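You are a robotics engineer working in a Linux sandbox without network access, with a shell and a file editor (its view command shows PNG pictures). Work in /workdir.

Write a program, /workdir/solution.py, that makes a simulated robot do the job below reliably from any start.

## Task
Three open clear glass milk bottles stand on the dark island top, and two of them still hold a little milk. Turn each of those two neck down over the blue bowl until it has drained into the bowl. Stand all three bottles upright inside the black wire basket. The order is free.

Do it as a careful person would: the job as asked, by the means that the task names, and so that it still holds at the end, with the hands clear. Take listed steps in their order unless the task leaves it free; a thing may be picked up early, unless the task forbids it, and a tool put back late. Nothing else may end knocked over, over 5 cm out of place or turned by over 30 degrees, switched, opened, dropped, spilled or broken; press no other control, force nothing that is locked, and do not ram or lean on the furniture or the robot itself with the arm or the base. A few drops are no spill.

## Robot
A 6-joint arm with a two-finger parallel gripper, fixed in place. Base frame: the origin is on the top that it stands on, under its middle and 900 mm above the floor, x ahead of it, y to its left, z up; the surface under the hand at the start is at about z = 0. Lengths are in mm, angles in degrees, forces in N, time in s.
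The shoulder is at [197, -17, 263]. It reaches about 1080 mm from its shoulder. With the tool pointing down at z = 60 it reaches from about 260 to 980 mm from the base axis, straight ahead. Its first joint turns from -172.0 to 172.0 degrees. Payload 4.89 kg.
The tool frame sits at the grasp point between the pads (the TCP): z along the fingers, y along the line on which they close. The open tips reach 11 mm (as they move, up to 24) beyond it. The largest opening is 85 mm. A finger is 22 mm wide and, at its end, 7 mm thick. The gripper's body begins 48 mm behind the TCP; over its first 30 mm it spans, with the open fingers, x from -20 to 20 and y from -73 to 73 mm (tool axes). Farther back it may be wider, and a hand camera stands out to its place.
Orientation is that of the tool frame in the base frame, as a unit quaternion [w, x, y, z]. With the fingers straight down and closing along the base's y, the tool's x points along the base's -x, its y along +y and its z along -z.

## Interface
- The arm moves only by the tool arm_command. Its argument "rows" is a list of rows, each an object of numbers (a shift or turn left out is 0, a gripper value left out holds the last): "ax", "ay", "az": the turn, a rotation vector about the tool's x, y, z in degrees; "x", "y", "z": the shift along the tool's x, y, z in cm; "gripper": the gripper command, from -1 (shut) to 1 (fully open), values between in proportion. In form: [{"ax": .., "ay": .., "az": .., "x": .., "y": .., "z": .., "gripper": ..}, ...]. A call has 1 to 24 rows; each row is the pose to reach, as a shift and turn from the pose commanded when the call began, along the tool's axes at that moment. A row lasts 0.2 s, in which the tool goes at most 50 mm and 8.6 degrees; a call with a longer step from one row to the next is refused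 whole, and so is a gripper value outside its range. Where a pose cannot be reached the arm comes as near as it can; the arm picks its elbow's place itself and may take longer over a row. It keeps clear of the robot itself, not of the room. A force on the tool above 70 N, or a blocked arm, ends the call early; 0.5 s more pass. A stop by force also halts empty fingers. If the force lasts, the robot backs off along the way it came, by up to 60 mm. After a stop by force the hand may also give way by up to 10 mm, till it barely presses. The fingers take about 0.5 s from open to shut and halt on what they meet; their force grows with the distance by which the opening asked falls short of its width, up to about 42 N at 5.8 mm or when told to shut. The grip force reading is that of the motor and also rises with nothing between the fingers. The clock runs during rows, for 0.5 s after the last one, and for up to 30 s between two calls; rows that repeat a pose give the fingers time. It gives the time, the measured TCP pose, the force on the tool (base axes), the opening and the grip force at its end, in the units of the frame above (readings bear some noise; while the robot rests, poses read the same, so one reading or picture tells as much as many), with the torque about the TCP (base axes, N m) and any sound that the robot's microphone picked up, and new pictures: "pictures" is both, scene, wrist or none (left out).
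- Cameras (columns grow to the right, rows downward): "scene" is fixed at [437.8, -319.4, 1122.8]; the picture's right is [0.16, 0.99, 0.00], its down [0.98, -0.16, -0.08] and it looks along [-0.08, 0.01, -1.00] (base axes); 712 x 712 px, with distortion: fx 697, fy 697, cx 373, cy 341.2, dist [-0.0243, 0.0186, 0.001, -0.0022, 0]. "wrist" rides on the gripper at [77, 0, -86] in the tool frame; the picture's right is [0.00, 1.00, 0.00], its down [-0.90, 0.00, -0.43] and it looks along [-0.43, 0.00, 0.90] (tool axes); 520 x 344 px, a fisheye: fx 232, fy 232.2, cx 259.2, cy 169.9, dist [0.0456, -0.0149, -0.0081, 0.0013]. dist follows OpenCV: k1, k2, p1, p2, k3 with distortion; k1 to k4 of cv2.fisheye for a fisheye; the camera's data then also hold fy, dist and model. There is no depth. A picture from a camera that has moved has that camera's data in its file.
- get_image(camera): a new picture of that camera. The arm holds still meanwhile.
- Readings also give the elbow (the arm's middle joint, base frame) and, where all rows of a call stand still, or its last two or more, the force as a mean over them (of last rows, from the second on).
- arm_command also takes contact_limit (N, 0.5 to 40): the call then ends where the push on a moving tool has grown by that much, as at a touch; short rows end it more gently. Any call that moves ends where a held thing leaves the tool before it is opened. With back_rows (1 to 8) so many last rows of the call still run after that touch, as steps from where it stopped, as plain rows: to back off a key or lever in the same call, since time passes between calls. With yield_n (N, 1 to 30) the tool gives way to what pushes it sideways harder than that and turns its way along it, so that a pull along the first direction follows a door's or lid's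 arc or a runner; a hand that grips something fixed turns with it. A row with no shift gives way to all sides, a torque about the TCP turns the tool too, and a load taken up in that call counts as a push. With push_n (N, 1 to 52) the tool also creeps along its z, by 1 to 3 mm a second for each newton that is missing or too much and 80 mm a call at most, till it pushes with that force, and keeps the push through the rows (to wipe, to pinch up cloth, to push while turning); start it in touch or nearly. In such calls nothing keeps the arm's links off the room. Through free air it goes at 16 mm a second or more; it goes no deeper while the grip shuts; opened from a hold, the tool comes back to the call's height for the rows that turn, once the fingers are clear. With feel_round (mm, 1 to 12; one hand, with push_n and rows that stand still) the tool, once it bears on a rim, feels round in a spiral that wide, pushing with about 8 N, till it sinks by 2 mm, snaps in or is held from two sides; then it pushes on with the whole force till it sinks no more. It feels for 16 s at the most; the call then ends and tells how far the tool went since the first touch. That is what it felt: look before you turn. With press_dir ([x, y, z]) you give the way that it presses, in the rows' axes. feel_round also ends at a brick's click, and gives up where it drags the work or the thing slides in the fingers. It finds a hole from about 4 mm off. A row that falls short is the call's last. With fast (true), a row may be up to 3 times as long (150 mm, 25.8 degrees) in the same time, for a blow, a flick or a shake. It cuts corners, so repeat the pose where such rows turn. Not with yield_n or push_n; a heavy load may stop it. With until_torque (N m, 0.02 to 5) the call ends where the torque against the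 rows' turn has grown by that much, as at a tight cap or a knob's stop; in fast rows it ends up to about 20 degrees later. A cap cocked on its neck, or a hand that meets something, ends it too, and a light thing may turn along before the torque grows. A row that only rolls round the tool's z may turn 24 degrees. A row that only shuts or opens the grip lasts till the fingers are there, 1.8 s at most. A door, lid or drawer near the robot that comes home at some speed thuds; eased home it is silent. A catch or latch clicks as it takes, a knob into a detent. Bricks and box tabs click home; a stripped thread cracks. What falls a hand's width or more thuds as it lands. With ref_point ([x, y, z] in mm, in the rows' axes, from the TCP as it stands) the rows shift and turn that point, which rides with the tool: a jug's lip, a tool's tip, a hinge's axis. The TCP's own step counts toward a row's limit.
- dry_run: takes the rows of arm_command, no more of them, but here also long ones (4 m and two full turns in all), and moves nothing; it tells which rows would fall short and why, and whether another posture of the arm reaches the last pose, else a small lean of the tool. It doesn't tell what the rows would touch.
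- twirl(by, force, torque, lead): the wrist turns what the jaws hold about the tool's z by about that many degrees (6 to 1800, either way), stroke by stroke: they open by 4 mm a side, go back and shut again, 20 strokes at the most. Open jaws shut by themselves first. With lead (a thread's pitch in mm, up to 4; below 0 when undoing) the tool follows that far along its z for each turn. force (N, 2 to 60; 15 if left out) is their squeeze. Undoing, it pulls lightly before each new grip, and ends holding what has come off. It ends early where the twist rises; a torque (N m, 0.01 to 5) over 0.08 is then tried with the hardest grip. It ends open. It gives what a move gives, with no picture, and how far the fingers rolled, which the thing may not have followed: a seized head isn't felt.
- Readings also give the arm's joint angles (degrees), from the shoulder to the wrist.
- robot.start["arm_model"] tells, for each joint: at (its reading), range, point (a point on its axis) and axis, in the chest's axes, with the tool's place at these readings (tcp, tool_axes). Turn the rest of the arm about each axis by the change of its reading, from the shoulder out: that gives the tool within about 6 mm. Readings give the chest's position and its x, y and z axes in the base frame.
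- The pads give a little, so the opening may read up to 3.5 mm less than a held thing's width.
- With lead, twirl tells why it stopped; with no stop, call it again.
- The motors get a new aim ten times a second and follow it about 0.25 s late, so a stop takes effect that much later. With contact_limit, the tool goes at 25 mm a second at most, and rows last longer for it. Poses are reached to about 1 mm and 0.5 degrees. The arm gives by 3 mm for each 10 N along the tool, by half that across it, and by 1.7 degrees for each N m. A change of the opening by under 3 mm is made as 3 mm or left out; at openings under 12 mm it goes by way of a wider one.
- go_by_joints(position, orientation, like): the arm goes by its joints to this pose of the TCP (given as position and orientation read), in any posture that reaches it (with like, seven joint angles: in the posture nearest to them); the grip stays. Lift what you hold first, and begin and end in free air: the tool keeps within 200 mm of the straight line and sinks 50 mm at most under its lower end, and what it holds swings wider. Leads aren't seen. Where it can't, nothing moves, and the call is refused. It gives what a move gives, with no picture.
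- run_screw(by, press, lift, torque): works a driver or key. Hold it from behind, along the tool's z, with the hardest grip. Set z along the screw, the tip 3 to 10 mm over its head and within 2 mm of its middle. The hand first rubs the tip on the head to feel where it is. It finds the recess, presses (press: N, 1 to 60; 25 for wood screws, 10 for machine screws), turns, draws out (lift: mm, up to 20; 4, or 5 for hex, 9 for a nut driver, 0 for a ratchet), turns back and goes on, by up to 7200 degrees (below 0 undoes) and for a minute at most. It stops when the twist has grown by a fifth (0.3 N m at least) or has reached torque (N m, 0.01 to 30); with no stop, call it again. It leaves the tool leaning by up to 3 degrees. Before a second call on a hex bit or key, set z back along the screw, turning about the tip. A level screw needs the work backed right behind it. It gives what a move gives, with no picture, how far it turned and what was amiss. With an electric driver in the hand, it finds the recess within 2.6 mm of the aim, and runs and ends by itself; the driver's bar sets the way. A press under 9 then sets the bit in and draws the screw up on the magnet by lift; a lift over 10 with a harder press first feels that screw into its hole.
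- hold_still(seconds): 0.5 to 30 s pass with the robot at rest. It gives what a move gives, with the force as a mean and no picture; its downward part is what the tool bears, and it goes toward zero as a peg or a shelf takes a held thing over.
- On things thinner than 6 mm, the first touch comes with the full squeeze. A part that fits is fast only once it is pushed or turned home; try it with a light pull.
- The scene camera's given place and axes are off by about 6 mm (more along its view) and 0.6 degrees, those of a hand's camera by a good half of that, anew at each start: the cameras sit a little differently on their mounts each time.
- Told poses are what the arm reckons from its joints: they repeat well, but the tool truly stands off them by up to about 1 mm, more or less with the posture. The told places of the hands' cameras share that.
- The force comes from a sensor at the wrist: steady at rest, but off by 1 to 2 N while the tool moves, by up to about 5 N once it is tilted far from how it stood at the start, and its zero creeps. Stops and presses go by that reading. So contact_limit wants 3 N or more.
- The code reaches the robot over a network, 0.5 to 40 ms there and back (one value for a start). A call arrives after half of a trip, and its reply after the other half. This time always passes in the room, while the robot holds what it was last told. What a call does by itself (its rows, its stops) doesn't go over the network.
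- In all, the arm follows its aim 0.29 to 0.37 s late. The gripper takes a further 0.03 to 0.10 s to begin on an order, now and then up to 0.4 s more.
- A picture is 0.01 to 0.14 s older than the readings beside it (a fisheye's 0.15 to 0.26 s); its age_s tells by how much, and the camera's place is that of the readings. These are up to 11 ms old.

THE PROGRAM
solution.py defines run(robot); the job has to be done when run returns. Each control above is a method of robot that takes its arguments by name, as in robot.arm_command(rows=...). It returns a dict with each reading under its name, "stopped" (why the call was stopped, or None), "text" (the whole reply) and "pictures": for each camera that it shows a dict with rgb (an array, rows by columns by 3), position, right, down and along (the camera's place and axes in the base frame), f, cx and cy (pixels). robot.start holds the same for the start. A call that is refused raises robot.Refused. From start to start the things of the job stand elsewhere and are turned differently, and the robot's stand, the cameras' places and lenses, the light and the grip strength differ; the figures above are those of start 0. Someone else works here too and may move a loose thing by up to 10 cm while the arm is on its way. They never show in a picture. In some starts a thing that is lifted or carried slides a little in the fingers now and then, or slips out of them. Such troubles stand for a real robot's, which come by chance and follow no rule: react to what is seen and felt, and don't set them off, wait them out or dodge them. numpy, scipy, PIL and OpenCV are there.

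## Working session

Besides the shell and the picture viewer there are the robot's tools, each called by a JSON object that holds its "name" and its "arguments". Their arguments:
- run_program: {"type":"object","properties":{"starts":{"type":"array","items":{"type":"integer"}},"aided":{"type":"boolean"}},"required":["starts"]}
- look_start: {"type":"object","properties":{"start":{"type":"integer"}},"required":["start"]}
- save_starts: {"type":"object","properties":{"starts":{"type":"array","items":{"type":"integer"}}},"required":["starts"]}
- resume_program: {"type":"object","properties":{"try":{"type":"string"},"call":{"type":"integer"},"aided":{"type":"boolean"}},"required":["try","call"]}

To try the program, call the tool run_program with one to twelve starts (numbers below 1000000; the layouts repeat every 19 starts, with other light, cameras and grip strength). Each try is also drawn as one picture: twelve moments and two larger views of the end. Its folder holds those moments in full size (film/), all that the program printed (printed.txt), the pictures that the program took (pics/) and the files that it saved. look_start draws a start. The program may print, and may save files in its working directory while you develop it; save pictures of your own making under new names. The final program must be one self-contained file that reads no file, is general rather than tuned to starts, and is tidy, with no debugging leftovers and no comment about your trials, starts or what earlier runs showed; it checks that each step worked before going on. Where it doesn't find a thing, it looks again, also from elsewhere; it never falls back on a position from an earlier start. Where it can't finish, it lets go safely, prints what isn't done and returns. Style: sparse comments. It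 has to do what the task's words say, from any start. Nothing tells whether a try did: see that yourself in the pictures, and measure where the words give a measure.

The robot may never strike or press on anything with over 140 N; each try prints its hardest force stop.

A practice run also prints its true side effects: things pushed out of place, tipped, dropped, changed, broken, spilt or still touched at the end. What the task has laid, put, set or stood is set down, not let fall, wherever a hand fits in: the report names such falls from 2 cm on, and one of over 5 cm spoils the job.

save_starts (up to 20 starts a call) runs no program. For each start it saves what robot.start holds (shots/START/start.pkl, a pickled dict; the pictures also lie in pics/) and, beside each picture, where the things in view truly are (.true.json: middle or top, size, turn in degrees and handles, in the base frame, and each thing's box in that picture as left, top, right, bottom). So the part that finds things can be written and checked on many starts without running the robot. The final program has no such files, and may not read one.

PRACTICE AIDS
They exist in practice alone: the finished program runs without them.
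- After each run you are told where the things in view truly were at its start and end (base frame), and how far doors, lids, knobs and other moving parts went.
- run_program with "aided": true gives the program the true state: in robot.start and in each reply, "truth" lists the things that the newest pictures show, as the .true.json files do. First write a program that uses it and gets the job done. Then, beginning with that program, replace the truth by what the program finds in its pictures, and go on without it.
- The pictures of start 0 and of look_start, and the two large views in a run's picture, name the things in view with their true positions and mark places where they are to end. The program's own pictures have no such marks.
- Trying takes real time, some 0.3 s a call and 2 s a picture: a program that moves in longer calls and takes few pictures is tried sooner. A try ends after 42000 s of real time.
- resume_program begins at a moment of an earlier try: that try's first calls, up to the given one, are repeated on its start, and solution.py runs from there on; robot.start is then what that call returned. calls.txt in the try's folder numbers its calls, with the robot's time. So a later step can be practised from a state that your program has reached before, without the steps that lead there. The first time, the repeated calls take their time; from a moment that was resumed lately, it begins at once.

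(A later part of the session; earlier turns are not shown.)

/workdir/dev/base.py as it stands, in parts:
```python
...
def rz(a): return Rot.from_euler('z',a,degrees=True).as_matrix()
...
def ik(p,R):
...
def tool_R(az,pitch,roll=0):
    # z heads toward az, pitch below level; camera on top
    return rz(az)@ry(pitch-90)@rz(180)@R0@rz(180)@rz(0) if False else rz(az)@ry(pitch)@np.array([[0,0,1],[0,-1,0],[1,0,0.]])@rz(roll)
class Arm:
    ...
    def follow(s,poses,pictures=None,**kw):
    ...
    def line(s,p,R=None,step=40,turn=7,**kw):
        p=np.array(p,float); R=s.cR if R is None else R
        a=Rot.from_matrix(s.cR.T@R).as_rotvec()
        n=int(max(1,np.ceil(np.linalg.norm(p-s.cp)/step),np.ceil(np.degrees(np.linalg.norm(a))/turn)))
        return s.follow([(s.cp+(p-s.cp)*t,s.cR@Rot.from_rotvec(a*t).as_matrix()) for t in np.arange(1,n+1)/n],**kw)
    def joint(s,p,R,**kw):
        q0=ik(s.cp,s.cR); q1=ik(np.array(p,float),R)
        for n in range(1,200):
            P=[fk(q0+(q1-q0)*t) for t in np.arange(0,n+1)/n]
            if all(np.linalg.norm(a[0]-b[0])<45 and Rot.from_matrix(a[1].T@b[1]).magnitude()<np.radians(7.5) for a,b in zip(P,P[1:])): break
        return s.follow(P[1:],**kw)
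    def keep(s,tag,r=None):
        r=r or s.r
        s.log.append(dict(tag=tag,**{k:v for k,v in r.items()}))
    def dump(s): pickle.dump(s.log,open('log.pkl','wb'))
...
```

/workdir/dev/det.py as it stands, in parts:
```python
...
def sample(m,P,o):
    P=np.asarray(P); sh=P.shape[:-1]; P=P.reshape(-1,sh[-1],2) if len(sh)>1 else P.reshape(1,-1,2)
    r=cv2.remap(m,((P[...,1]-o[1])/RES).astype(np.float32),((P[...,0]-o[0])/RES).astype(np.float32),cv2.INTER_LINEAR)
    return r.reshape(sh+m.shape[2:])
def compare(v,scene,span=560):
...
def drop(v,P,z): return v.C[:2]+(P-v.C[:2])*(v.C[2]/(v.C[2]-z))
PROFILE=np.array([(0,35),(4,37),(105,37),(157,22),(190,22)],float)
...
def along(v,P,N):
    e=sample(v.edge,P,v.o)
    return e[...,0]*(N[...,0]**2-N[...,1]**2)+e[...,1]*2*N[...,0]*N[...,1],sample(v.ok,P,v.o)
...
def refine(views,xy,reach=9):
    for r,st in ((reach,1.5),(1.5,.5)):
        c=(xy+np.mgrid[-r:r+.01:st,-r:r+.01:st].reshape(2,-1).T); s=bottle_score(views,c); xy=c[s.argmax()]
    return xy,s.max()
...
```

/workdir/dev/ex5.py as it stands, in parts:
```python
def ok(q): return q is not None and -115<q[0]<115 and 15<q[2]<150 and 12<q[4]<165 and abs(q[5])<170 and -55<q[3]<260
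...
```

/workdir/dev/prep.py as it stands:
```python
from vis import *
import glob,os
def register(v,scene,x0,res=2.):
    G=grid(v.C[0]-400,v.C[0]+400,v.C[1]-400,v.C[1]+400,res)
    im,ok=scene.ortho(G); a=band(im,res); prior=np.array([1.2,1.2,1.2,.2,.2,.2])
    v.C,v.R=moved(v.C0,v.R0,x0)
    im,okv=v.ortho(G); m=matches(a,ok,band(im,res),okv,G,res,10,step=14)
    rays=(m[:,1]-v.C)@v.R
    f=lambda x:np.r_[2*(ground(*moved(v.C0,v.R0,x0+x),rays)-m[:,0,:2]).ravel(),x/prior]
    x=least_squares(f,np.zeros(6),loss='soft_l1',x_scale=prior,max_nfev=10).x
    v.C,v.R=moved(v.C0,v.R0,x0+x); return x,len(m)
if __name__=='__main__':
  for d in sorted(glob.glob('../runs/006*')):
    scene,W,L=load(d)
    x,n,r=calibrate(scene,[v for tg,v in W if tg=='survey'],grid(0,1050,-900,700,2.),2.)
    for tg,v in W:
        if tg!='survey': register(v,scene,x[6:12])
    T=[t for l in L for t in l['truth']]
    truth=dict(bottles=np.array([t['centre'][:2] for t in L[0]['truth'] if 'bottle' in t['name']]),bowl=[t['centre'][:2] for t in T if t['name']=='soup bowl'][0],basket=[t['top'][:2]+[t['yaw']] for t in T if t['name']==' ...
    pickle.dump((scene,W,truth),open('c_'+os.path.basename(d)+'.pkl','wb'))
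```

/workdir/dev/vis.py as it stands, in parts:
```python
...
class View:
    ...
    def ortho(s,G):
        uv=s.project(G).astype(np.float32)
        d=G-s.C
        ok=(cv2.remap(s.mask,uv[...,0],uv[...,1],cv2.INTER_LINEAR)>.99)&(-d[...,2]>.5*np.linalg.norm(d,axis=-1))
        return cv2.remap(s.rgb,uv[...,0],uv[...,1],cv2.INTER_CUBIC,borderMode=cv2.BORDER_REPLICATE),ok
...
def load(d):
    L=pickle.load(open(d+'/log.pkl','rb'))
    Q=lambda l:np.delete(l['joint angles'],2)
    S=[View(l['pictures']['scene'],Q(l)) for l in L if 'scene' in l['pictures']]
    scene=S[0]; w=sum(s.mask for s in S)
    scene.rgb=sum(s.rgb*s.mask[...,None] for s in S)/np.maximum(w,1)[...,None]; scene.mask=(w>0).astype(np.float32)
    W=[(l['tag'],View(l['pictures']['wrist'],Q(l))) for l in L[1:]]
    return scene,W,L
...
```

View /workdir/dev/a.png

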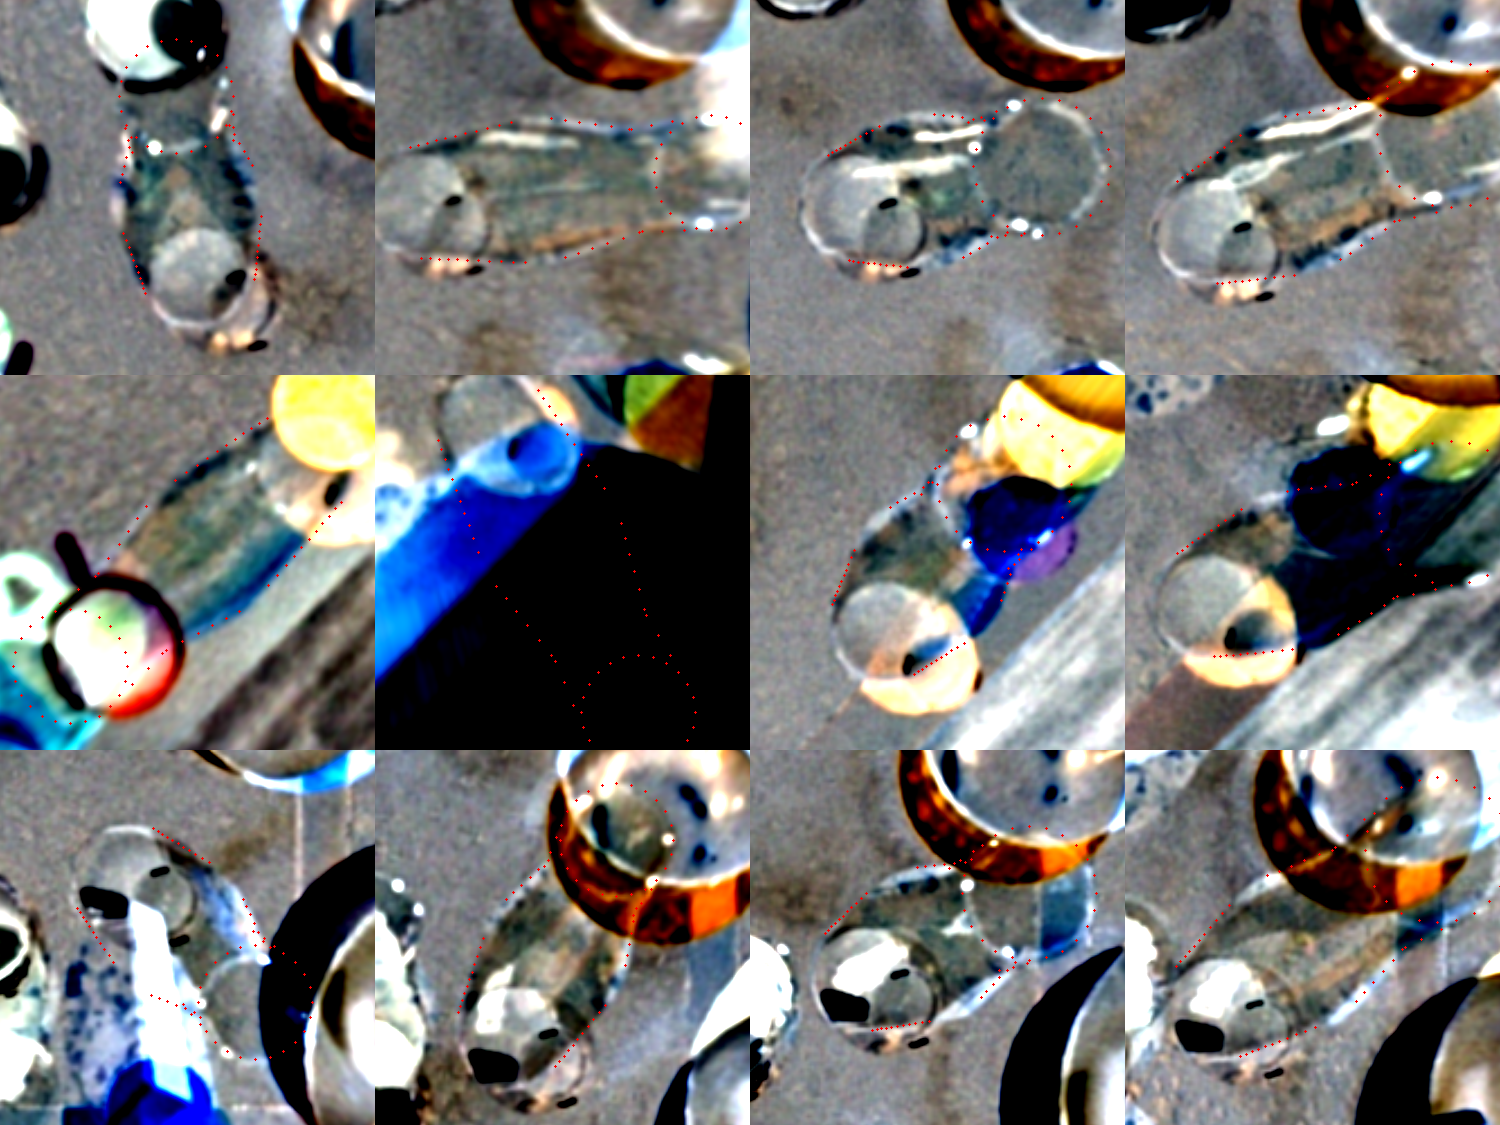

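```bash
cd /workdir/dev; cat > z.py <<'E'
from det import *
import det
Z=np.arange(6,190,8.); D=np.arange(-5,7.1,.5); acc=np.zeros((len(Z),len(D))); acc2=acc.copy(); cnt=np.zeros(len(Z))
Rs=np.arange(16,28,.5); Zs=np.arange(180,200,1.); M=np.zeros((len(Zs),len(Rs))); Rb=np.arange(28,42,.5); Bs=np.zeros(len(Rb)); Bs2=Bs.copy()
KZ=np.arange(0,120,3.); KA=np.arange(90,180,2.); KB=np.arange(64,126,2.); K=np.zeros((len(KZ),len(KA),len(KB)))
BZ=np.arange(50,68,1.); BR=np.arange(62,78,.5); BW=np.zeros((len(BZ),len(BR)))
t=np.radians(np.arange(0,360,6.)); U=np.c_[np.cos(t),np.sin(t)]
for f in sorted(glob.glob('c_*.pkl')):
    scene,W,truth=pickle.load(open(f,'rb'))
    for tg,v in W:
        compare(v,scene); gx,gy=cv2.Sobel(v.e,-1,0,1,scale=1/8),cv2.Sobel(v.e,-1,1,0,scale=1/8); E=(gx*gx+gy*gy).sum(-1); v.act=E/(E+8*v.noise)
    S=[v for tg,v in W if tg=='survey']; off=[]
    for k,b in enumerate(truth['bottles']):
        p,_=refine(S,b); off.append(p-b)
        for v in S+[v for g,v in W if g in (f'near{k}',f'pre{k}')]:
            d=p-v.C[:2]; L=np.linalg.norm(d); u=d/L; tt=u[::-1]*[-1,1]
            for i,z in enumerate(Z):
                r=np.interp(z,*PROFILE.T); dr=np.interp(z+.5,*PROFILE.T)-np.interp(z-.5,*PROFILE.T); c=-(r+dr*(v.C[2]-z))/L
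                if abs(c)>.6: continue
                for sg in (-1,1):
                    n=c*u+sg*np.sqrt(1-c*c)*tt; P=drop(v,p+(r+D[:,None])*n,z); s,ok=along(v,P,n[None]); acc[i]+=s; cnt[i]+=ok.mean()
            for i,z in enumerate(Zs): M[i]+=along(v,drop(v,p+Rs[:,None,None]*U,z),U)[0].mean(-1)
            nn=U[U@u<-.3]; Bs+=along(v,drop(v,p+Rb[:,None,None]*nn,2),nn)[0].mean(-1)
    off=np.mean(off,0); R=rz(truth['basket'][2])[:2,:2]
    for v in [v for g,v in W if g=='basket']+S[-3:]:
        for i,z in enumerate(KZ):
            A,B=np.meshgrid(KA,KB,indexing='ij'); AB=np.stack([A,B],-1)[:,:,None]
            N=(AB[...,::-1]*U)@R.T; N/=np.linalg.norm(N,axis=-1,keepdims=True)
            K[i]+=along(v,drop(v,truth['basket'][:2]+off+(AB*U)@R.T,z),N)[0].mean(-1)
    for v in S:
        for i,z in enumerate(BZ): BW[i]+=along(v,drop(v,truth['bowl']+off+BR[:,None,None]*U,z),U)[0].mean(-1)
print([(int(z),round(np.interp(z,*PROFILE.T)+D[a.argmax()],1),round(a.max()/c,2)) for z,a,c in zip(Z,acc,cnt)].__repr__().replace('np.float64',''))
i,j=np.unravel_index(M.argmax(),M.shape); print('mouth',Zs[i],Rs[j],M[i].round(0)); print('base',Rb[Bs.argmax()],Bs.round(0))
i,j=np.unravel_index(BW.argmax(),BW.shape); print('bowl',BZ[i],BR[j],BW[i].round(0))
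print([(int(z),int(KA[np.unravel_index(k.argmax(),k.shape)[0]]),int(KB[np.unravel_index(k.argmax(),k.shape)[1]]),round(float(k.max()),1)) for z,k in zip(KZ,K)])
E
python3 z.py 2>&1 | grep -v Warn
```

```text
[(6, (36.0), (0.35)), (14, (36.5), (0.42)), (22, (36.0), (0.44)), (30, (35.5), (0.48)), (38, (35.0), (0.44)), (46, (34.5), (0.4)), (54, (34.5), (0.42)), (62, (34.5), (0.41)), (70, (34.5), (0.4)), (78, (34.5), (0.45)), (86, (34.0), (0.44)), (94, (37.5), (0.36)), (102, (37.5), (0.28)), (110, (37.1), (0.38)), (118, (34.8), (0.4)), (126, (32.4), (0.38)), (134, (30.1), (0.41)), (142, (21.3), (0.39)), (150, (19.0), (0.33)), (158, (18.5), (0.35)), (166, (22.0), (0.39)), (174, (22.0), (0.37)), (182, (22.0), (0.23))]
mouth 187.0 20.5 [ 8. 10. 11. 11. 11. 11. 14. 17. 21. 22. 21. 19. 16. 13. 12. 11. 10.  9.
  7.  5.  3.  2.  1. -0.]
base 31.5 [68. 71. 75. 79. 82. 86. 87. 87. 85. 82. 77. 72. 69. 69. 72. 77. 81. 85.
 87. 87. 86. 82. 77. 71. 64. 57. 50. 44.]
bowl 58.0 73.0 [ 4.  5.  5.  5.  6.  7.  8. 10. 11. 12. 13. 13. 14. 14. 15. 16. 17. 19.
 21. 23. 24. 25. 25. 24. 23. 22. 20. 18. 15. 13. 10.  8.]
[(0, 114, 82, 5.7), (3, 112, 82, 5.5), (6, 114, 80, 5.0), (9, 112, 80, 5.0), (12, 110, 80, 4.6), (15, 112, 78, 4.3), (18, 110, 78, 3.9), (21, 110, 76, 3.4), (24, 108, 76, 3.0), (27, 106, 76, 2.6), (30, 106, 76, 2.2), (33, 104, 72, 2.0), (36, 102, 72, 1.9), (39, 142, 104, 1.9), (42, 164, 114, 2.1), (45, 162, 114, 2.1), (48, 162, 112, 2.1), (51, 160, 112, 2.1), (54, 178, 124, 2.5), (57, 178, 124, 3.7), (60, 178, 124, 4.5), (63, 178, 122, 4.7), (66, 178, 122, 4.9), (69, 172, 124, 5.4), (72, 172, 124, 6.0), (75, 168, 124, 6.0), (78, 168, 122, 5.6), (81, 166, 120, 5.4), (84, 164, 118, 5.2), (87, 162, 116, 5.0), (90, 160, 116, 4.9), (93, 160, 114, 4.7), (96, 158, 112, 4.1), (99, 156, 112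, 3.8), (102, 158, 110, 3.6), (105, 156, 110, 3.2), (108, 156, 104, 3.1), (111, 154, 104, 3.0), (114, 152, 102, 3.1), (117, 152, 100, 2.8)]
```

```bash
cd /workdir/dev; cat > z.py <<'E'
from det import *
rows=[]
for f in ('c_006_start0.pkl','c_006_start16.pkl'):
    scene,W,truth=pickle.load(open(f,'rb'))
    V=[v for tg,v in W if tg=='basket']+sorted([v for tg,v in W if tg=='survey'],key=lambda v:np.linalg.norm(v.C[:2]-truth['basket'][:2]))[:4]
    for v in V: compare(v,scene)
    R=rz(truth['basket'][2])[:2,:2]; g=(np.mgrid[-210:210:1.1,-150:150:1.1].transpose(1,2,0))@R.T+truth['basket'][:2]
    up=lambda z:np.concatenate([g,np.full(g.shape[:2]+(1,),z)],-1)
    gam=lambda im:np.clip(255*(np.clip(im,0,255)/130)**.8,0,255).astype(np.uint8)[...,::-1]
    row=[gam(scene.ortho(up(2))[0]),np.clip(sample(V[0].e,g,V[0].o)[...,::-1]*6+128,0,255).astype(np.uint8)]
    for z in (78,88,98):
        o=[v.ortho(up(z)) for v in V+[scene]]; row.append(gam(sum(a*k[...,None] for a,k in o)/(1e-3+sum(k*1. for a,k in o))[...,None]))
    rows.append(np.hstack(row))
cv2.imwrite('a.png',np.vstack(rows))
E
python3 z.py 2>&1 | grep -v Warn
```

```text
(no output)
```

View /workdir/dev/a.png

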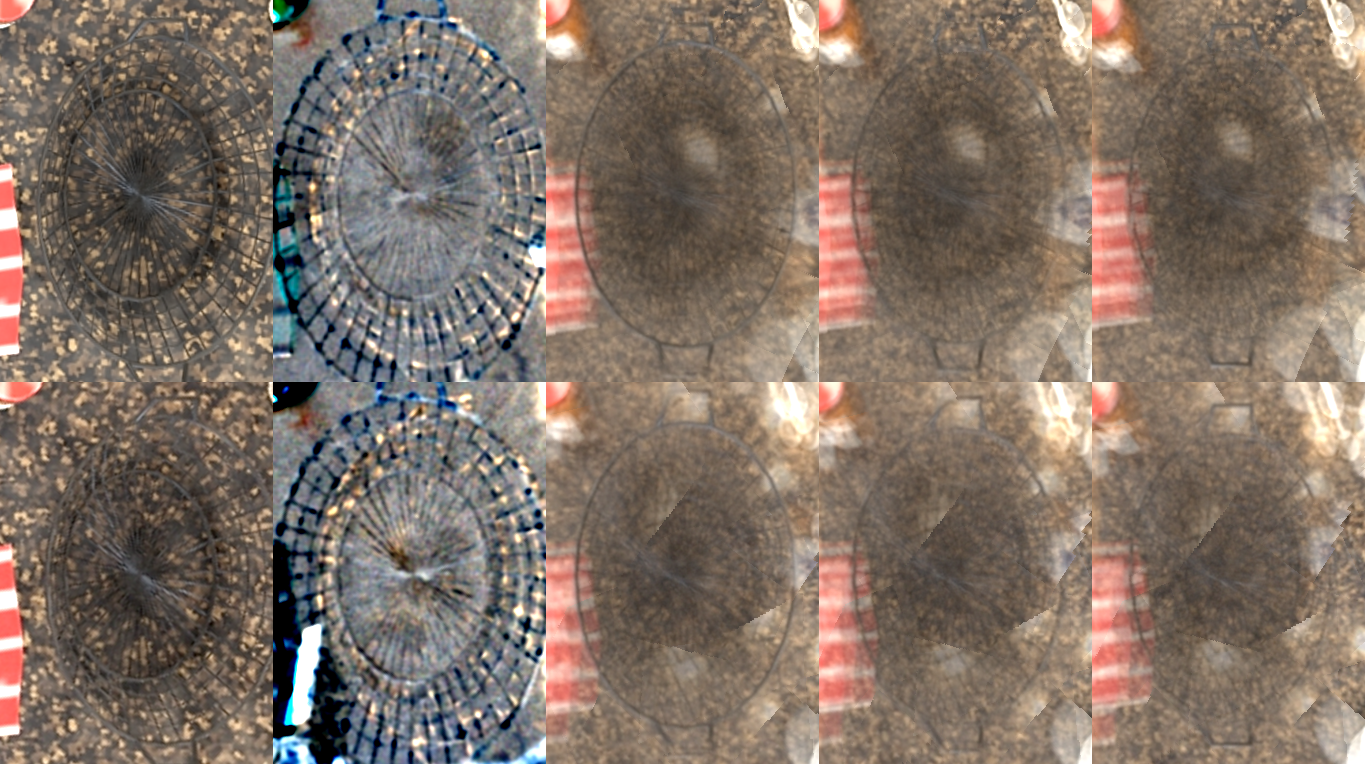

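```bash
cd /workdir
cat > dev/ex5.py <<'E'
def ok(q): return q is not None and -115<q[0]<115 and 15<q[2]<150 and 12<q[4]<165 and abs(q[5])<170 and -55<q[3]<260
def campose(c,az):
    R=tool_R(az,64.5); return np.array(c,float)-R@np.array([77,0,-86.]),R
SURVEY=[(350,60,180),(620,48,110),(350,20,260),(640,22,180),(780,-8,70),(560,-6,260),(340,-20,100),(600,-33,180),(780,-42,70),(350,-62,250),(620,-62,110),(600,-82,180)]
def run(robot):
    A=Arm(robot); A.keep('start'); seen=[]
    def snap(tag,p='wrist'):
        A.follow([(A.cp,A.cR)],pictures=p); A.keep(tag); seen.extend(A.r['truth'])
    for i,(r,az,h) in enumerate(SURVEY):
        c=[60+r*np.cos(np.radians(az)),r*np.sin(np.radians(az)),450]
        A.joint(*campose(c,az+h)); snap('survey','both' if i in (0,1,9,11) else 'wrist')
    k=np.array([t for t in seen if t['name']=='wire basket' and 'top' in t][-1]['top']); az=np.degrees(np.arctan2(k[1],k[0]-60))
    for h in (90,70,50,30):
        p,R=np.array([k[0],k[1],350]),tool_R(az+h,15)
        if ok(ik(p,R)) and ik(p,R)[2]>30: A.joint(p,R); snap('basket'); break
    B=[np.array(t['centre']) for t in A.r['truth'] if 'bottle' in t['name']] or []
    if len(B)<3: B=[np.array(t['centre']) for t in robot.start['truth'] if 'bottle' in t['name']]
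    for i,b in enumerate(B):
        az=np.degrees(np.arctan2(b[1],b[0]-60))
        for h in ((160,130,110,90,70),(200,120,90,70),(100,80,60))[i]:
            R=tool_R(az+h,15); p=np.array([b[0],b[1],240])-70*np.array([np.cos(np.radians(az+h)),np.sin(np.radians(az+h)),0])
            if ok(ik(p+[0,0,120],R)) and ok(ik(p,R)) and ik(p,R)[2]>30:
                A.joint(p+[0,0,120],R); A.line(p); snap(f'pre{i}'); A.line(p+[0,0,120]); break
    A.dump()
E
cat dev/base.py dev/ex5.py > solution.py; python3 -c "
from solution import *
for r,az,h in SURVEY:
    c=[60+r*np.cos(np.radians(az)),r*np.sin(np.radians(az)),450]
    p,R=campose(c,az+h); print(p.round(),ik(p,R).round())
"
```

```text
[251. 331. 339.] [ 44.  -1. 104.  78.  97. -14.]
[505. 449. 339.] [26. 25. 73. 81. 71. 45.]
[383. 152. 339.] [ 20. -14. 120. 101. 115. -79.]
[684. 252. 339.] [12. 42. 45. 62. 94. -9.]
[ 817. -137.  339.] [-28.  35.  63.  98.  65.  90.]
[626. -27. 339.] [ -6.  15.  91. 101. 115. -79.]
[ 374. -148.  339.] [-61. -15. 117.  82.  74.  37.]
[ 590. -344.  339.] [-43.  35.  57.  67.  94.  -9.]
[ 611. -537.  339.] [-62.  35.  63.  98.  65.  90.]
[ 256. -305.  339.] [-63. -11. 117.  97. 114. -69.]
[ 329. -572.  339.] [-84.  25.  73.  81.  71.  45.]
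[ 148. -626.  339.] [-92.  35.  57.  67.  94.  -9.]
```

{"name": "run_program", "arguments": {"starts": [19,20,21,22,23,24,25,26,27,28], "aided": true}}

```text
start 19: the program ran to its end; ended at 84 s after 39 calls; force stops 0; side effects: none; picture: runs/007_start19/film.png
truly, at the start (base frame, mm): capped milk bottle middle [383.0, -194.0, 95.0], turned -90.0 degrees; soup bowl middle [390.0, -35.0, 30.0], turned 106.0 degrees; wire basket top [325.0, -610.0, 4.0], turned -180.0 degrees; capped milk bottle middle [470.0, -300.0, 95.0], turned -180.0 degrees; capped milk bottle middle [541.0, -160.0, 95.0], turned 82.0 degrees; jar lid middle [660.0, -30.0, 99.0], turned -180.0 degrees; batter bowl middle [600.0, 140.0, 46.0], turned -180.0 degrees; empty jar middle [660.0, -30.0, 52.0], turned -180.0 degrees; egg middle [324.0, 183.0, 36.0], turned -176.0 degrees; milk jug middle [216.0, 29.0, 60.0], turned -100.0 degrees; egg middle [320.0, 235.0, 36.0], turned -176.0 degrees; egg middle [272.0, 179.0, 36.0], turned -176.0 degrees
truly, at the end (base frame, mm): capped milk bottle middle [383.0, -194.0, 95.0], turned -90.0 degrees; soup bowl middle [390.0, -35.0, 30.0], turned 106.0 degrees; wire basket top [325.0, -610.0, 4.0], turned -180.0 degrees; capped milk bottle middle [470.0, -300.0, 95.0], turned -180.0 degrees; capped milk bottle middle [541.0, -160.0, 95.0], turned 82.0 degrees; jar lid middle [660.0, -30.0, 99.0], turned -180.0 degrees; breakfast cup middle [634.0, -294.0, 33.0], turned 160.0 degrees; preserve jar middle [540.0, -450.0, 46.0], turned -110.0 degrees; empty jar middle [660.0, -30.0, 52.0], turned -180.0 degrees; breakfast cup middle [643.0, -424.0, 33.0], turned -165.0 degrees
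truly, parts that move: pepper mill top turns from 0 (shut) to 360 (open) degrees: -0 at the start, -0 to -0 on the way, -0 at the end

start 20: the program ran to its end; ended at 84 s after 39 calls; force stops 0; side effects: none; picture: runs/007_start20/film.png
truly, at the start (base frame, mm): capped milk bottle middle [270.0, 184.0, 95.0], turned 141.0 degrees; soup bowl middle [205.0, 347.0, 30.0], turned -135.0 degrees; wire basket top [575.0, -248.0, 4.0], turned -141.0 degrees; capped milk bottle middle [498.0, 139.0, 95.0], turned 42.0 degrees; capped milk bottle middle [454.0, 274.0, 95.0], turned 48.0 degrees; wire basket middle [575.0, -248.0, 52.0], turned -141.0 degrees; pepper mill top middle [835.0, -296.0, 118.0], turned to -0.0 degrees (shut 0.0, open 360.0); salt jar lid middle [771.0, -374.0, 99.0], turned -160.0 degrees; preserve jar middle [665.0, 99.0, 46.0], turned -65.0 degrees; dish cloth middle [403.0, -53.0, 1.0], its own corners [[396.0, 99.0, 3.0], [255.0, -54.0, 1.0], [409.0, -196.0, 1.0], [549.0, -43.0, 2.0]], 100% lying open; pepper mill middle [835.0, -296.0, 50.0], turned -135.0 degrees; salt jar middle [771.0, -374.0, 52.0], turned -160.0 degrees
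truly, at the end (base frame, mm): capped milk bottle middle [270.0, 184.0, 95.0], turned 141.0 degrees; soup bowl middle [205.0, 347.0, 30.0], turned -135.0 degrees; capped milk bottle middle [498.0, 139.0, 95.0], turned 42.0 degrees; capped milk bottle middle [454.0, 274.0, 95.0], turned 48.0 degrees; breakfast cup middle [621.0, 276.0, 33.0], turned -155.0 degrees; jar lid middle [452.0, 481.0, 99.0], turned -135.0 degrees; breakfast cup middle [720.0, 190.0, 33.0], turned -120.0 degrees; empty jar middle [452.0, 481.0, 52.0], turned -135.0 degrees
truly, parts that move: pepper mill top turns from 0 (shut) to 360 (open) degrees: -0 at the start, -0 to -0 on the way, -0 at the end

start 21: the program ran to its end; ended at 85 s after 40 calls; force stops 0; side effects: none; picture: runs/007_start21/film.png
truly, at the start (base frame, mm): capped milk bottle middle [381.0, -118.0, 95.0], turned -177.0 degrees; soup bowl middle [397.0, 15.0, 30.0], turned -85.0 degrees; wire basket top [337.0, -646.0, 4.0], turned -179.0 degrees; capped milk bottle middle [409.0, -353.0, 95.0], turned -3.0 degrees; capped milk bottle middle [569.0, -180.0, 95.0], turned -174.0 degrees; wire basket middle [337.0, -646.0, 52.0], turned -179.0 degrees; salt jar lid middle [281.0, -860.0, 99.0], turned 155.0 degrees
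truly, at the end (base frame, mm): capped milk bottle middle [381.0, -118.0, 95.0], turned -177.0 degrees; soup bowl middle [397.0, 15.0, 30.0], turned -85.0 degrees; capped milk bottle middle [409.0, -353.0, 95.0], turned -3.0 degrees; capped milk bottle middle [569.0, -180.0, 95.0], turned -174.0 degrees; breakfast cup middle [634.0, -294.0, 33.0], turned 160.0 degrees; jar lid middle [660.0, -30.0, 99.0], turned -180.0 degrees; preserve jar middle [540.0, -450.0, 46.0], turned -110.0 degrees; breakfast cup middle [643.0, -424.0, 33.0], turned -165.0 degrees; empty jar middle [660.0, -30.0, 52.0], turned -180.0 degrees
truly, parts that move: pepper mill top turns from 0 (shut) to 360 (open) degrees: -0 at the start, -0 to -0 on the way, -0 at the end

start 22: the program ran to its end; ended at 87 s after 40 calls; force stops 0; side effects: none; picture: runs/007_start22/film.png
truly, at the start (base frame, mm): capped milk bottle middle [346.0, -218.0, 95.0], turned -2.0 degrees; soup bowl middle [381.0, -21.0, 30.0], turned -84.0 degrees; wire basket top [325.0, -610.0, 4.0], turned -180.0 degrees; capped milk bottle middle [406.0, -309.0, 95.0], turned 89.0 degrees; capped milk bottle middle [657.0, -136.0, 95.0], turned -175.0 degrees; preserve jar middle [540.0, -450.0, 46.0], turned -110.0 degrees; wire basket middle [325.0, -610.0, 52.0], turned -180.0 degrees; dish cloth middle [248.0, -372.0, 1.0], its own corners [[350.0, -260.0, 3.0], [142.0, -269.0, 1.0], [150.0, -478.0, 1.0], [358.0, -469.0, 2.0]], 100% lying open; breakfast cup middle [643.0, -424.0, 33.0], turned -165.0 degrees; pepper mill top middle [381.0, -850.0, 118.0], turned to -0.0 degrees (shut 0.0, open 360.0)
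truly, at the end (base frame, mm): capped milk bottle middle [346.0, -218.0, 95.0], turned -2.0 degrees; soup bowl middle [381.0, -21.0, 30.0], turned -84.0 degrees; wire basket top [325.0, -610.0, 4.0], turned -180.0 degrees; capped milk bottle middle [406.0, -309.0, 95.0], turned 89.0 degrees; capped milk bottle middle [657.0, -136.0, 95.0], turned -175.0 degrees; jar lid middle [660.0, -30.0, 99.0], turned -180.0 degrees; breakfast cup middle [634.0, -294.0, 33.0], turned 160.0 degrees; empty jar middle [660.0, -30.0, 52.0], turned -180.0 degrees; breakfast cup middle [643.0, -424.0, 33.0], turned -165.0 degrees
truly, parts that move: pepper mill top turns from 0 (shut) to 360 (open) degrees: -0 at the start, -0 to -0 on the way, -0 at the end

start 23: the program ran to its end; ended at 85 s after 39 calls; force stops 0; side effects: none; picture: runs/007_start23/film.png
truly, at the start (base frame, mm): capped milk bottle middle [568.0, -66.0, 95.0], turned -90.0 degrees; soup bowl middle [416.0, -195.0, 30.0], turned 61.0 degrees; wire basket top [325.0, -660.0, 4.0], turned -180.0 degrees; capped milk bottle middle [427.0, -400.0, 95.0], turned -177.0 degrees; capped milk bottle middle [591.0, -181.0, 95.0], turned -180.0 degrees; preserve jar middle [540.0, -500.0, 46.0], turned -110.0 degrees; breakfast cup middle [634.0, -344.0, 33.0], turned 160.0 degrees; breakfast cup middle [643.0, -474.0, 33.0], turned -165.0 degrees; dish cloth middle [248.0, -422.0, 1.0], its own corners [[350.0, -310.0, 3.0], [142.0, -319.0, 1.0], [150.0, -528.0, 1.0], [358.0, -519.0, 2.0]], 100% lying open
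truly, at the end (base frame, mm): capped milk bottle middle [568.0, -66.0, 95.0], turned -90.0 degrees; soup bowl middle [416.0, -195.0, 30.0], turned 61.0 degrees; capped milk bottle middle [427.0, -400.0, 95.0], turned -177.0 degrees; capped milk bottle middle [591.0, -181.0, 95.0], turned -180.0 degrees; jar lid middle [660.0, -80.0, 99.0], turned -180.0 degrees; breakfast cup middle [634.0, -344.0, 33.0], turned 160.0 degrees; empty jar middle [660.0, -80.0, 52.0], turned -180.0 degrees; preserve jar middle [540.0, -500.0, 46.0], turned -110.0 degrees; breakfast cup middle [643.0, -474.0, 33.0], turned -165.0 degrees
truly, parts that move: pepper mill top turns from 0 (shut) to 360 (open) degrees: -0 at the start, -0 to -0 on the way, -0 at the end

start 24: the program ran to its end; ended at 83 s after 39 calls; force stops 0; side effects: none; picture: runs/007_start24/film.png
truly, at the start (base frame, mm): capped milk bottle middle [400.0, -200.0, 95.0], turned -180.0 degrees; soup bowl middle [381.0, -30.0, 30.0], turned 4.0 degrees; wire basket top [237.0, -668.0, 4.0], turned -178.0 degrees; capped milk bottle middle [470.0, -350.0, 95.0], turned -180.0 degrees; capped milk bottle middle [513.0, -123.0, 95.0], turned 9.0 degrees; jar lid middle [660.0, -80.0, 99.0], turned -180.0 degrees; preserve jar middle [540.0, -500.0, 46.0], turned -110.0 degrees; breakfast cup middle [634.0, -344.0, 33.0], turned 160.0 degrees; dish cloth middle [248.0, -422.0, 1.0], its own corners [[350.0, -310.0, 3.0], [142.0, -319.0, 1.0], [150.0, -528.0, 1.0], [358.0, -519.0, 2.0]], 100% lying open; milk jug middle [216.0, -21.0, 60.0], turned -100.0 degrees; empty jar middle [660.0, -80.0, 52.0], turned -180.0 degrees
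truly, at the end (base frame, mm): capped milk bottle middle [400.0, -200.0, 95.0], turned -180.0 degrees; soup bowl middle [381.0, -30.0, 30.0], turned 4.0 degrees; capped milk bottle middle [513.0, -123.0, 95.0], turned 9.0 degrees; jar lid middle [660.0, -80.0, 99.0], turned -180.0 degrees; empty jar middle [660.0, -80.0, 52.0], turned -180.0 degrees; breakfast cup middle [634.0, -344.0, 33.0], turned 160.0 degrees; batter bowl middle [600.0, 90.0, 46.0], turned -180.0 degrees; preserve jar middle [540.0, -500.0, 46.0], turned -110.0 degrees
truly, parts that move: pepper mill top turns from 0 (shut) to 360 (open) degrees: -0 at the start, -0 to -0 on the way, -0 at the end

start 25: the program ran to its end; ended at 84 s after 39 calls; force stops 0; side effects: none; picture: runs/007_start25/film.png
truly, at the start (base frame, mm): capped milk bottle middle [400.0, -100.0, 95.0], turned -180.0 degrees; soup bowl middle [390.0, 100.0, 30.0], turned -180.0 degrees; wire basket top [325.0, -560.0, 4.0], turned -180.0 degrees; capped milk bottle middle [470.0, -250.0, 95.0], turned -180.0 degrees; capped milk bottle middle [494.0, -31.0, 95.0], turned -100.0 degrees; jar lid middle [660.0, 20.0, 99.0], turned -180.0 degrees; egg middle [324.0, 233.0, 36.0], turned -176.0 degrees; milk jug middle [216.0, 79.0, 60.0], turned -100.0 degrees; batter bowl middle [600.0, 190.0, 46.0], turned -180.0 degrees; egg middle [272.0, 229.0, 36.0], turned -176.0 degrees; egg middle [320.0, 285.0, 36.0], turned -176.0 degrees; empty jar middle [660.0, 20.0, 52.0], turned -180.0 degrees; egg middle [268.0, 281.0, 36.0], turned -176.0 degrees; small egg rack middle [270.0, 255.0, 18.0], turned -176.0 degrees; egg middle [216.0, 277.0, 36.0], turned -176.0 degrees
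truly, at the end (base frame, mm): capped milk bottle middle [400.0, -100.0, 95.0], turned -180.0 degrees; soup bowl middle [390.0, 100.0, 30.0], turned -180.0 degrees; capped milk bottle middle [470.0, -250.0, 95.0], turned -180.0 degrees; capped milk bottle middle [494.0, -31.0, 95.0], turned -100.0 degrees; jar lid middle [660.0, 20.0, 99.0], turned -180.0 degrees; empty jar middle [660.0, 20.0, 52.0], turned -180.0 degrees; breakfast cup middle [634.0, -244.0, 33.0], turned 160.0 degrees; batter bowl middle [600.0, 190.0, 46.0], turned -180.0 degrees
truly, parts that move: pepper mill top turns from 0 (shut) to 360 (open) degrees: -0 at the start, -0 to -0 on the way, -0 at the end

start 26: the program ran to its end; ended at 82 s after 39 calls; force stops 0; side effects: none; picture: runs/007_start26/film.png
truly, at the start (base frame, mm): capped milk bottle middle [455.0, -68.0, 95.0], turned -6.0 degrees; soup bowl middle [390.0, 100.0, 30.0], turned -180.0 degrees; wire basket top [325.0, -560.0, 4.0], turned -180.0 degrees; capped milk bottle middle [492.0, -237.0, 95.0], turned 5.0 degrees; capped milk bottle middle [581.0, -86.0, 95.0], turned -176.0 degrees; preserve jar middle [540.0, -400.0, 46.0], turned -110.0 degrees
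truly, at the end (base frame, mm): capped milk bottle middle [455.0, -68.0, 95.0], turned -6.0 degrees; soup bowl middle [390.0, 100.0, 30.0], turned -180.0 degrees; capped milk bottle middle [492.0, -237.0, 95.0], turned 5.0 degrees; capped milk bottle middle [581.0, -86.0, 95.0], turned -176.0 degrees; jar lid middle [660.0, 20.0, 99.0], turned -180.0 degrees; breakfast cup middle [634.0, -244.0, 33.0], turned 160.0 degrees; empty jar middle [660.0, 20.0, 52.0], turned -180.0 degrees; preserve jar middle [540.0, -400.0, 46.0], turned -110.0 degrees; breakfast cup middle [643.0, -374.0, 33.0], turned -165.0 degrees
truly, parts that move: pepper mill top turns from 0 (shut) to 360 (open) degrees: -0 at the start, -0 to -0 on the way, -0 at the end

start 27: the program ran to its end; ended at 84 s after 39 calls; force stops 0; side effects: none; picture: runs/007_start27/film.png
truly, at the start (base frame, mm): capped milk bottle middle [558.0, -136.0, 95.0], turned 97.0 degrees; soup bowl middle [390.0, 50.0, 30.0], turned -180.0 degrees; wire basket top [447.0, -659.0, 4.0], turned -177.0 degrees; capped milk bottle middle [403.0, -385.0, 95.0], turned -3.0 degrees; capped milk bottle middle [527.0, -39.0, 95.0], turned 0.0 degrees; breakfast cup middle [634.0, -294.0, 33.0], turned 160.0 degrees; jar lid middle [660.0, -30.0, 99.0], turned -180.0 degrees; preserve jar middle [540.0, -450.0, 46.0], turned -110.0 degrees; breakfast cup middle [643.0, -424.0, 33.0], turned -165.0 degrees; empty jar middle [660.0, -30.0, 52.0], turned -180.0 degrees
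truly, at the end (base frame, mm): capped milk bottle middle [558.0, -136.0, 95.0], turned 97.0 degrees; soup bowl middle [390.0, 50.0, 30.0], turned -180.0 degrees; wire basket top [447.0, -659.0, 4.0], turned -177.0 degrees; capped milk bottle middle [403.0, -385.0, 95.0], turned -3.0 degrees; capped milk bottle middle [527.0, -39.0, 95.0], turned 0.0 degrees; jar lid middle [660.0, -30.0, 99.0], turned -180.0 degrees; empty jar middle [660.0, -30.0, 52.0], turned -180.0 degrees; breakfast cup middle [634.0, -294.0, 33.0], turned 160.0 degrees; batter bowl middle [600.0, 140.0, 46.0], turned -180.0 degrees
truly, parts that move: pepper mill top turns from 0 (shut) to 360 (open) degrees: -0 at the start, -0 to -0 on the way, -0 at the end

start 28: the program ran to its end; ended at 86 s after 39 calls; force stops 0; side effects: none; picture: runs/007_start28/film.png
truly, at the start (base frame, mm): capped milk bottle middle [549.0, -45.0, 95.0], turned 175.0 degrees; soup bowl middle [390.0, 50.0, 30.0], turned -180.0 degrees; wire basket top [254.0, -647.0, 4.0], turned 178.0 degrees; capped milk bottle middle [420.0, -322.0, 95.0], turned 91.0 degrees; capped milk bottle middle [635.0, -161.0, 95.0], turned -88.0 degrees; jar lid middle [660.0, -30.0, 99.0], turned -180.0 degrees; empty jar middle [660.0, -30.0, 52.0], turned -180.0 degrees; breakfast cup middle [634.0, -294.0, 33.0], turned 160.0 degrees; batter bowl middle [600.0, 140.0, 46.0], turned -180.0 degrees
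truly, at the end (base frame, mm): capped milk bottle middle [549.0, -45.0, 95.0], turned 175.0 degrees; soup bowl middle [390.0, 50.0, 30.0], turned -180.0 degrees; wire basket top [254.0, -647.0, 4.0], turned 178.0 degrees; capped milk bottle middle [420.0, -322.0, 95.0], turned 91.0 degrees; capped milk bottle middle [635.0, -161.0, 95.0], turned -88.0 degrees; jar lid middle [660.0, -30.0, 99.0], turned -180.0 degrees; breakfast cup middle [634.0, -294.0, 33.0], turned 160.0 degrees; empty jar middle [660.0, -30.0, 52.0], turned -180.0 degrees; breakfast cup middle [643.0, -424.0, 33.0], turned -165.0 degrees; preserve jar middle [540.0, -450.0, 46.0], turned -110.0 degrees
truly, parts that move: pepper mill top turns from 0 (shut) to 360 (open) degrees: -0 at the start, -0 to -0 on the way, -0 at the end
```

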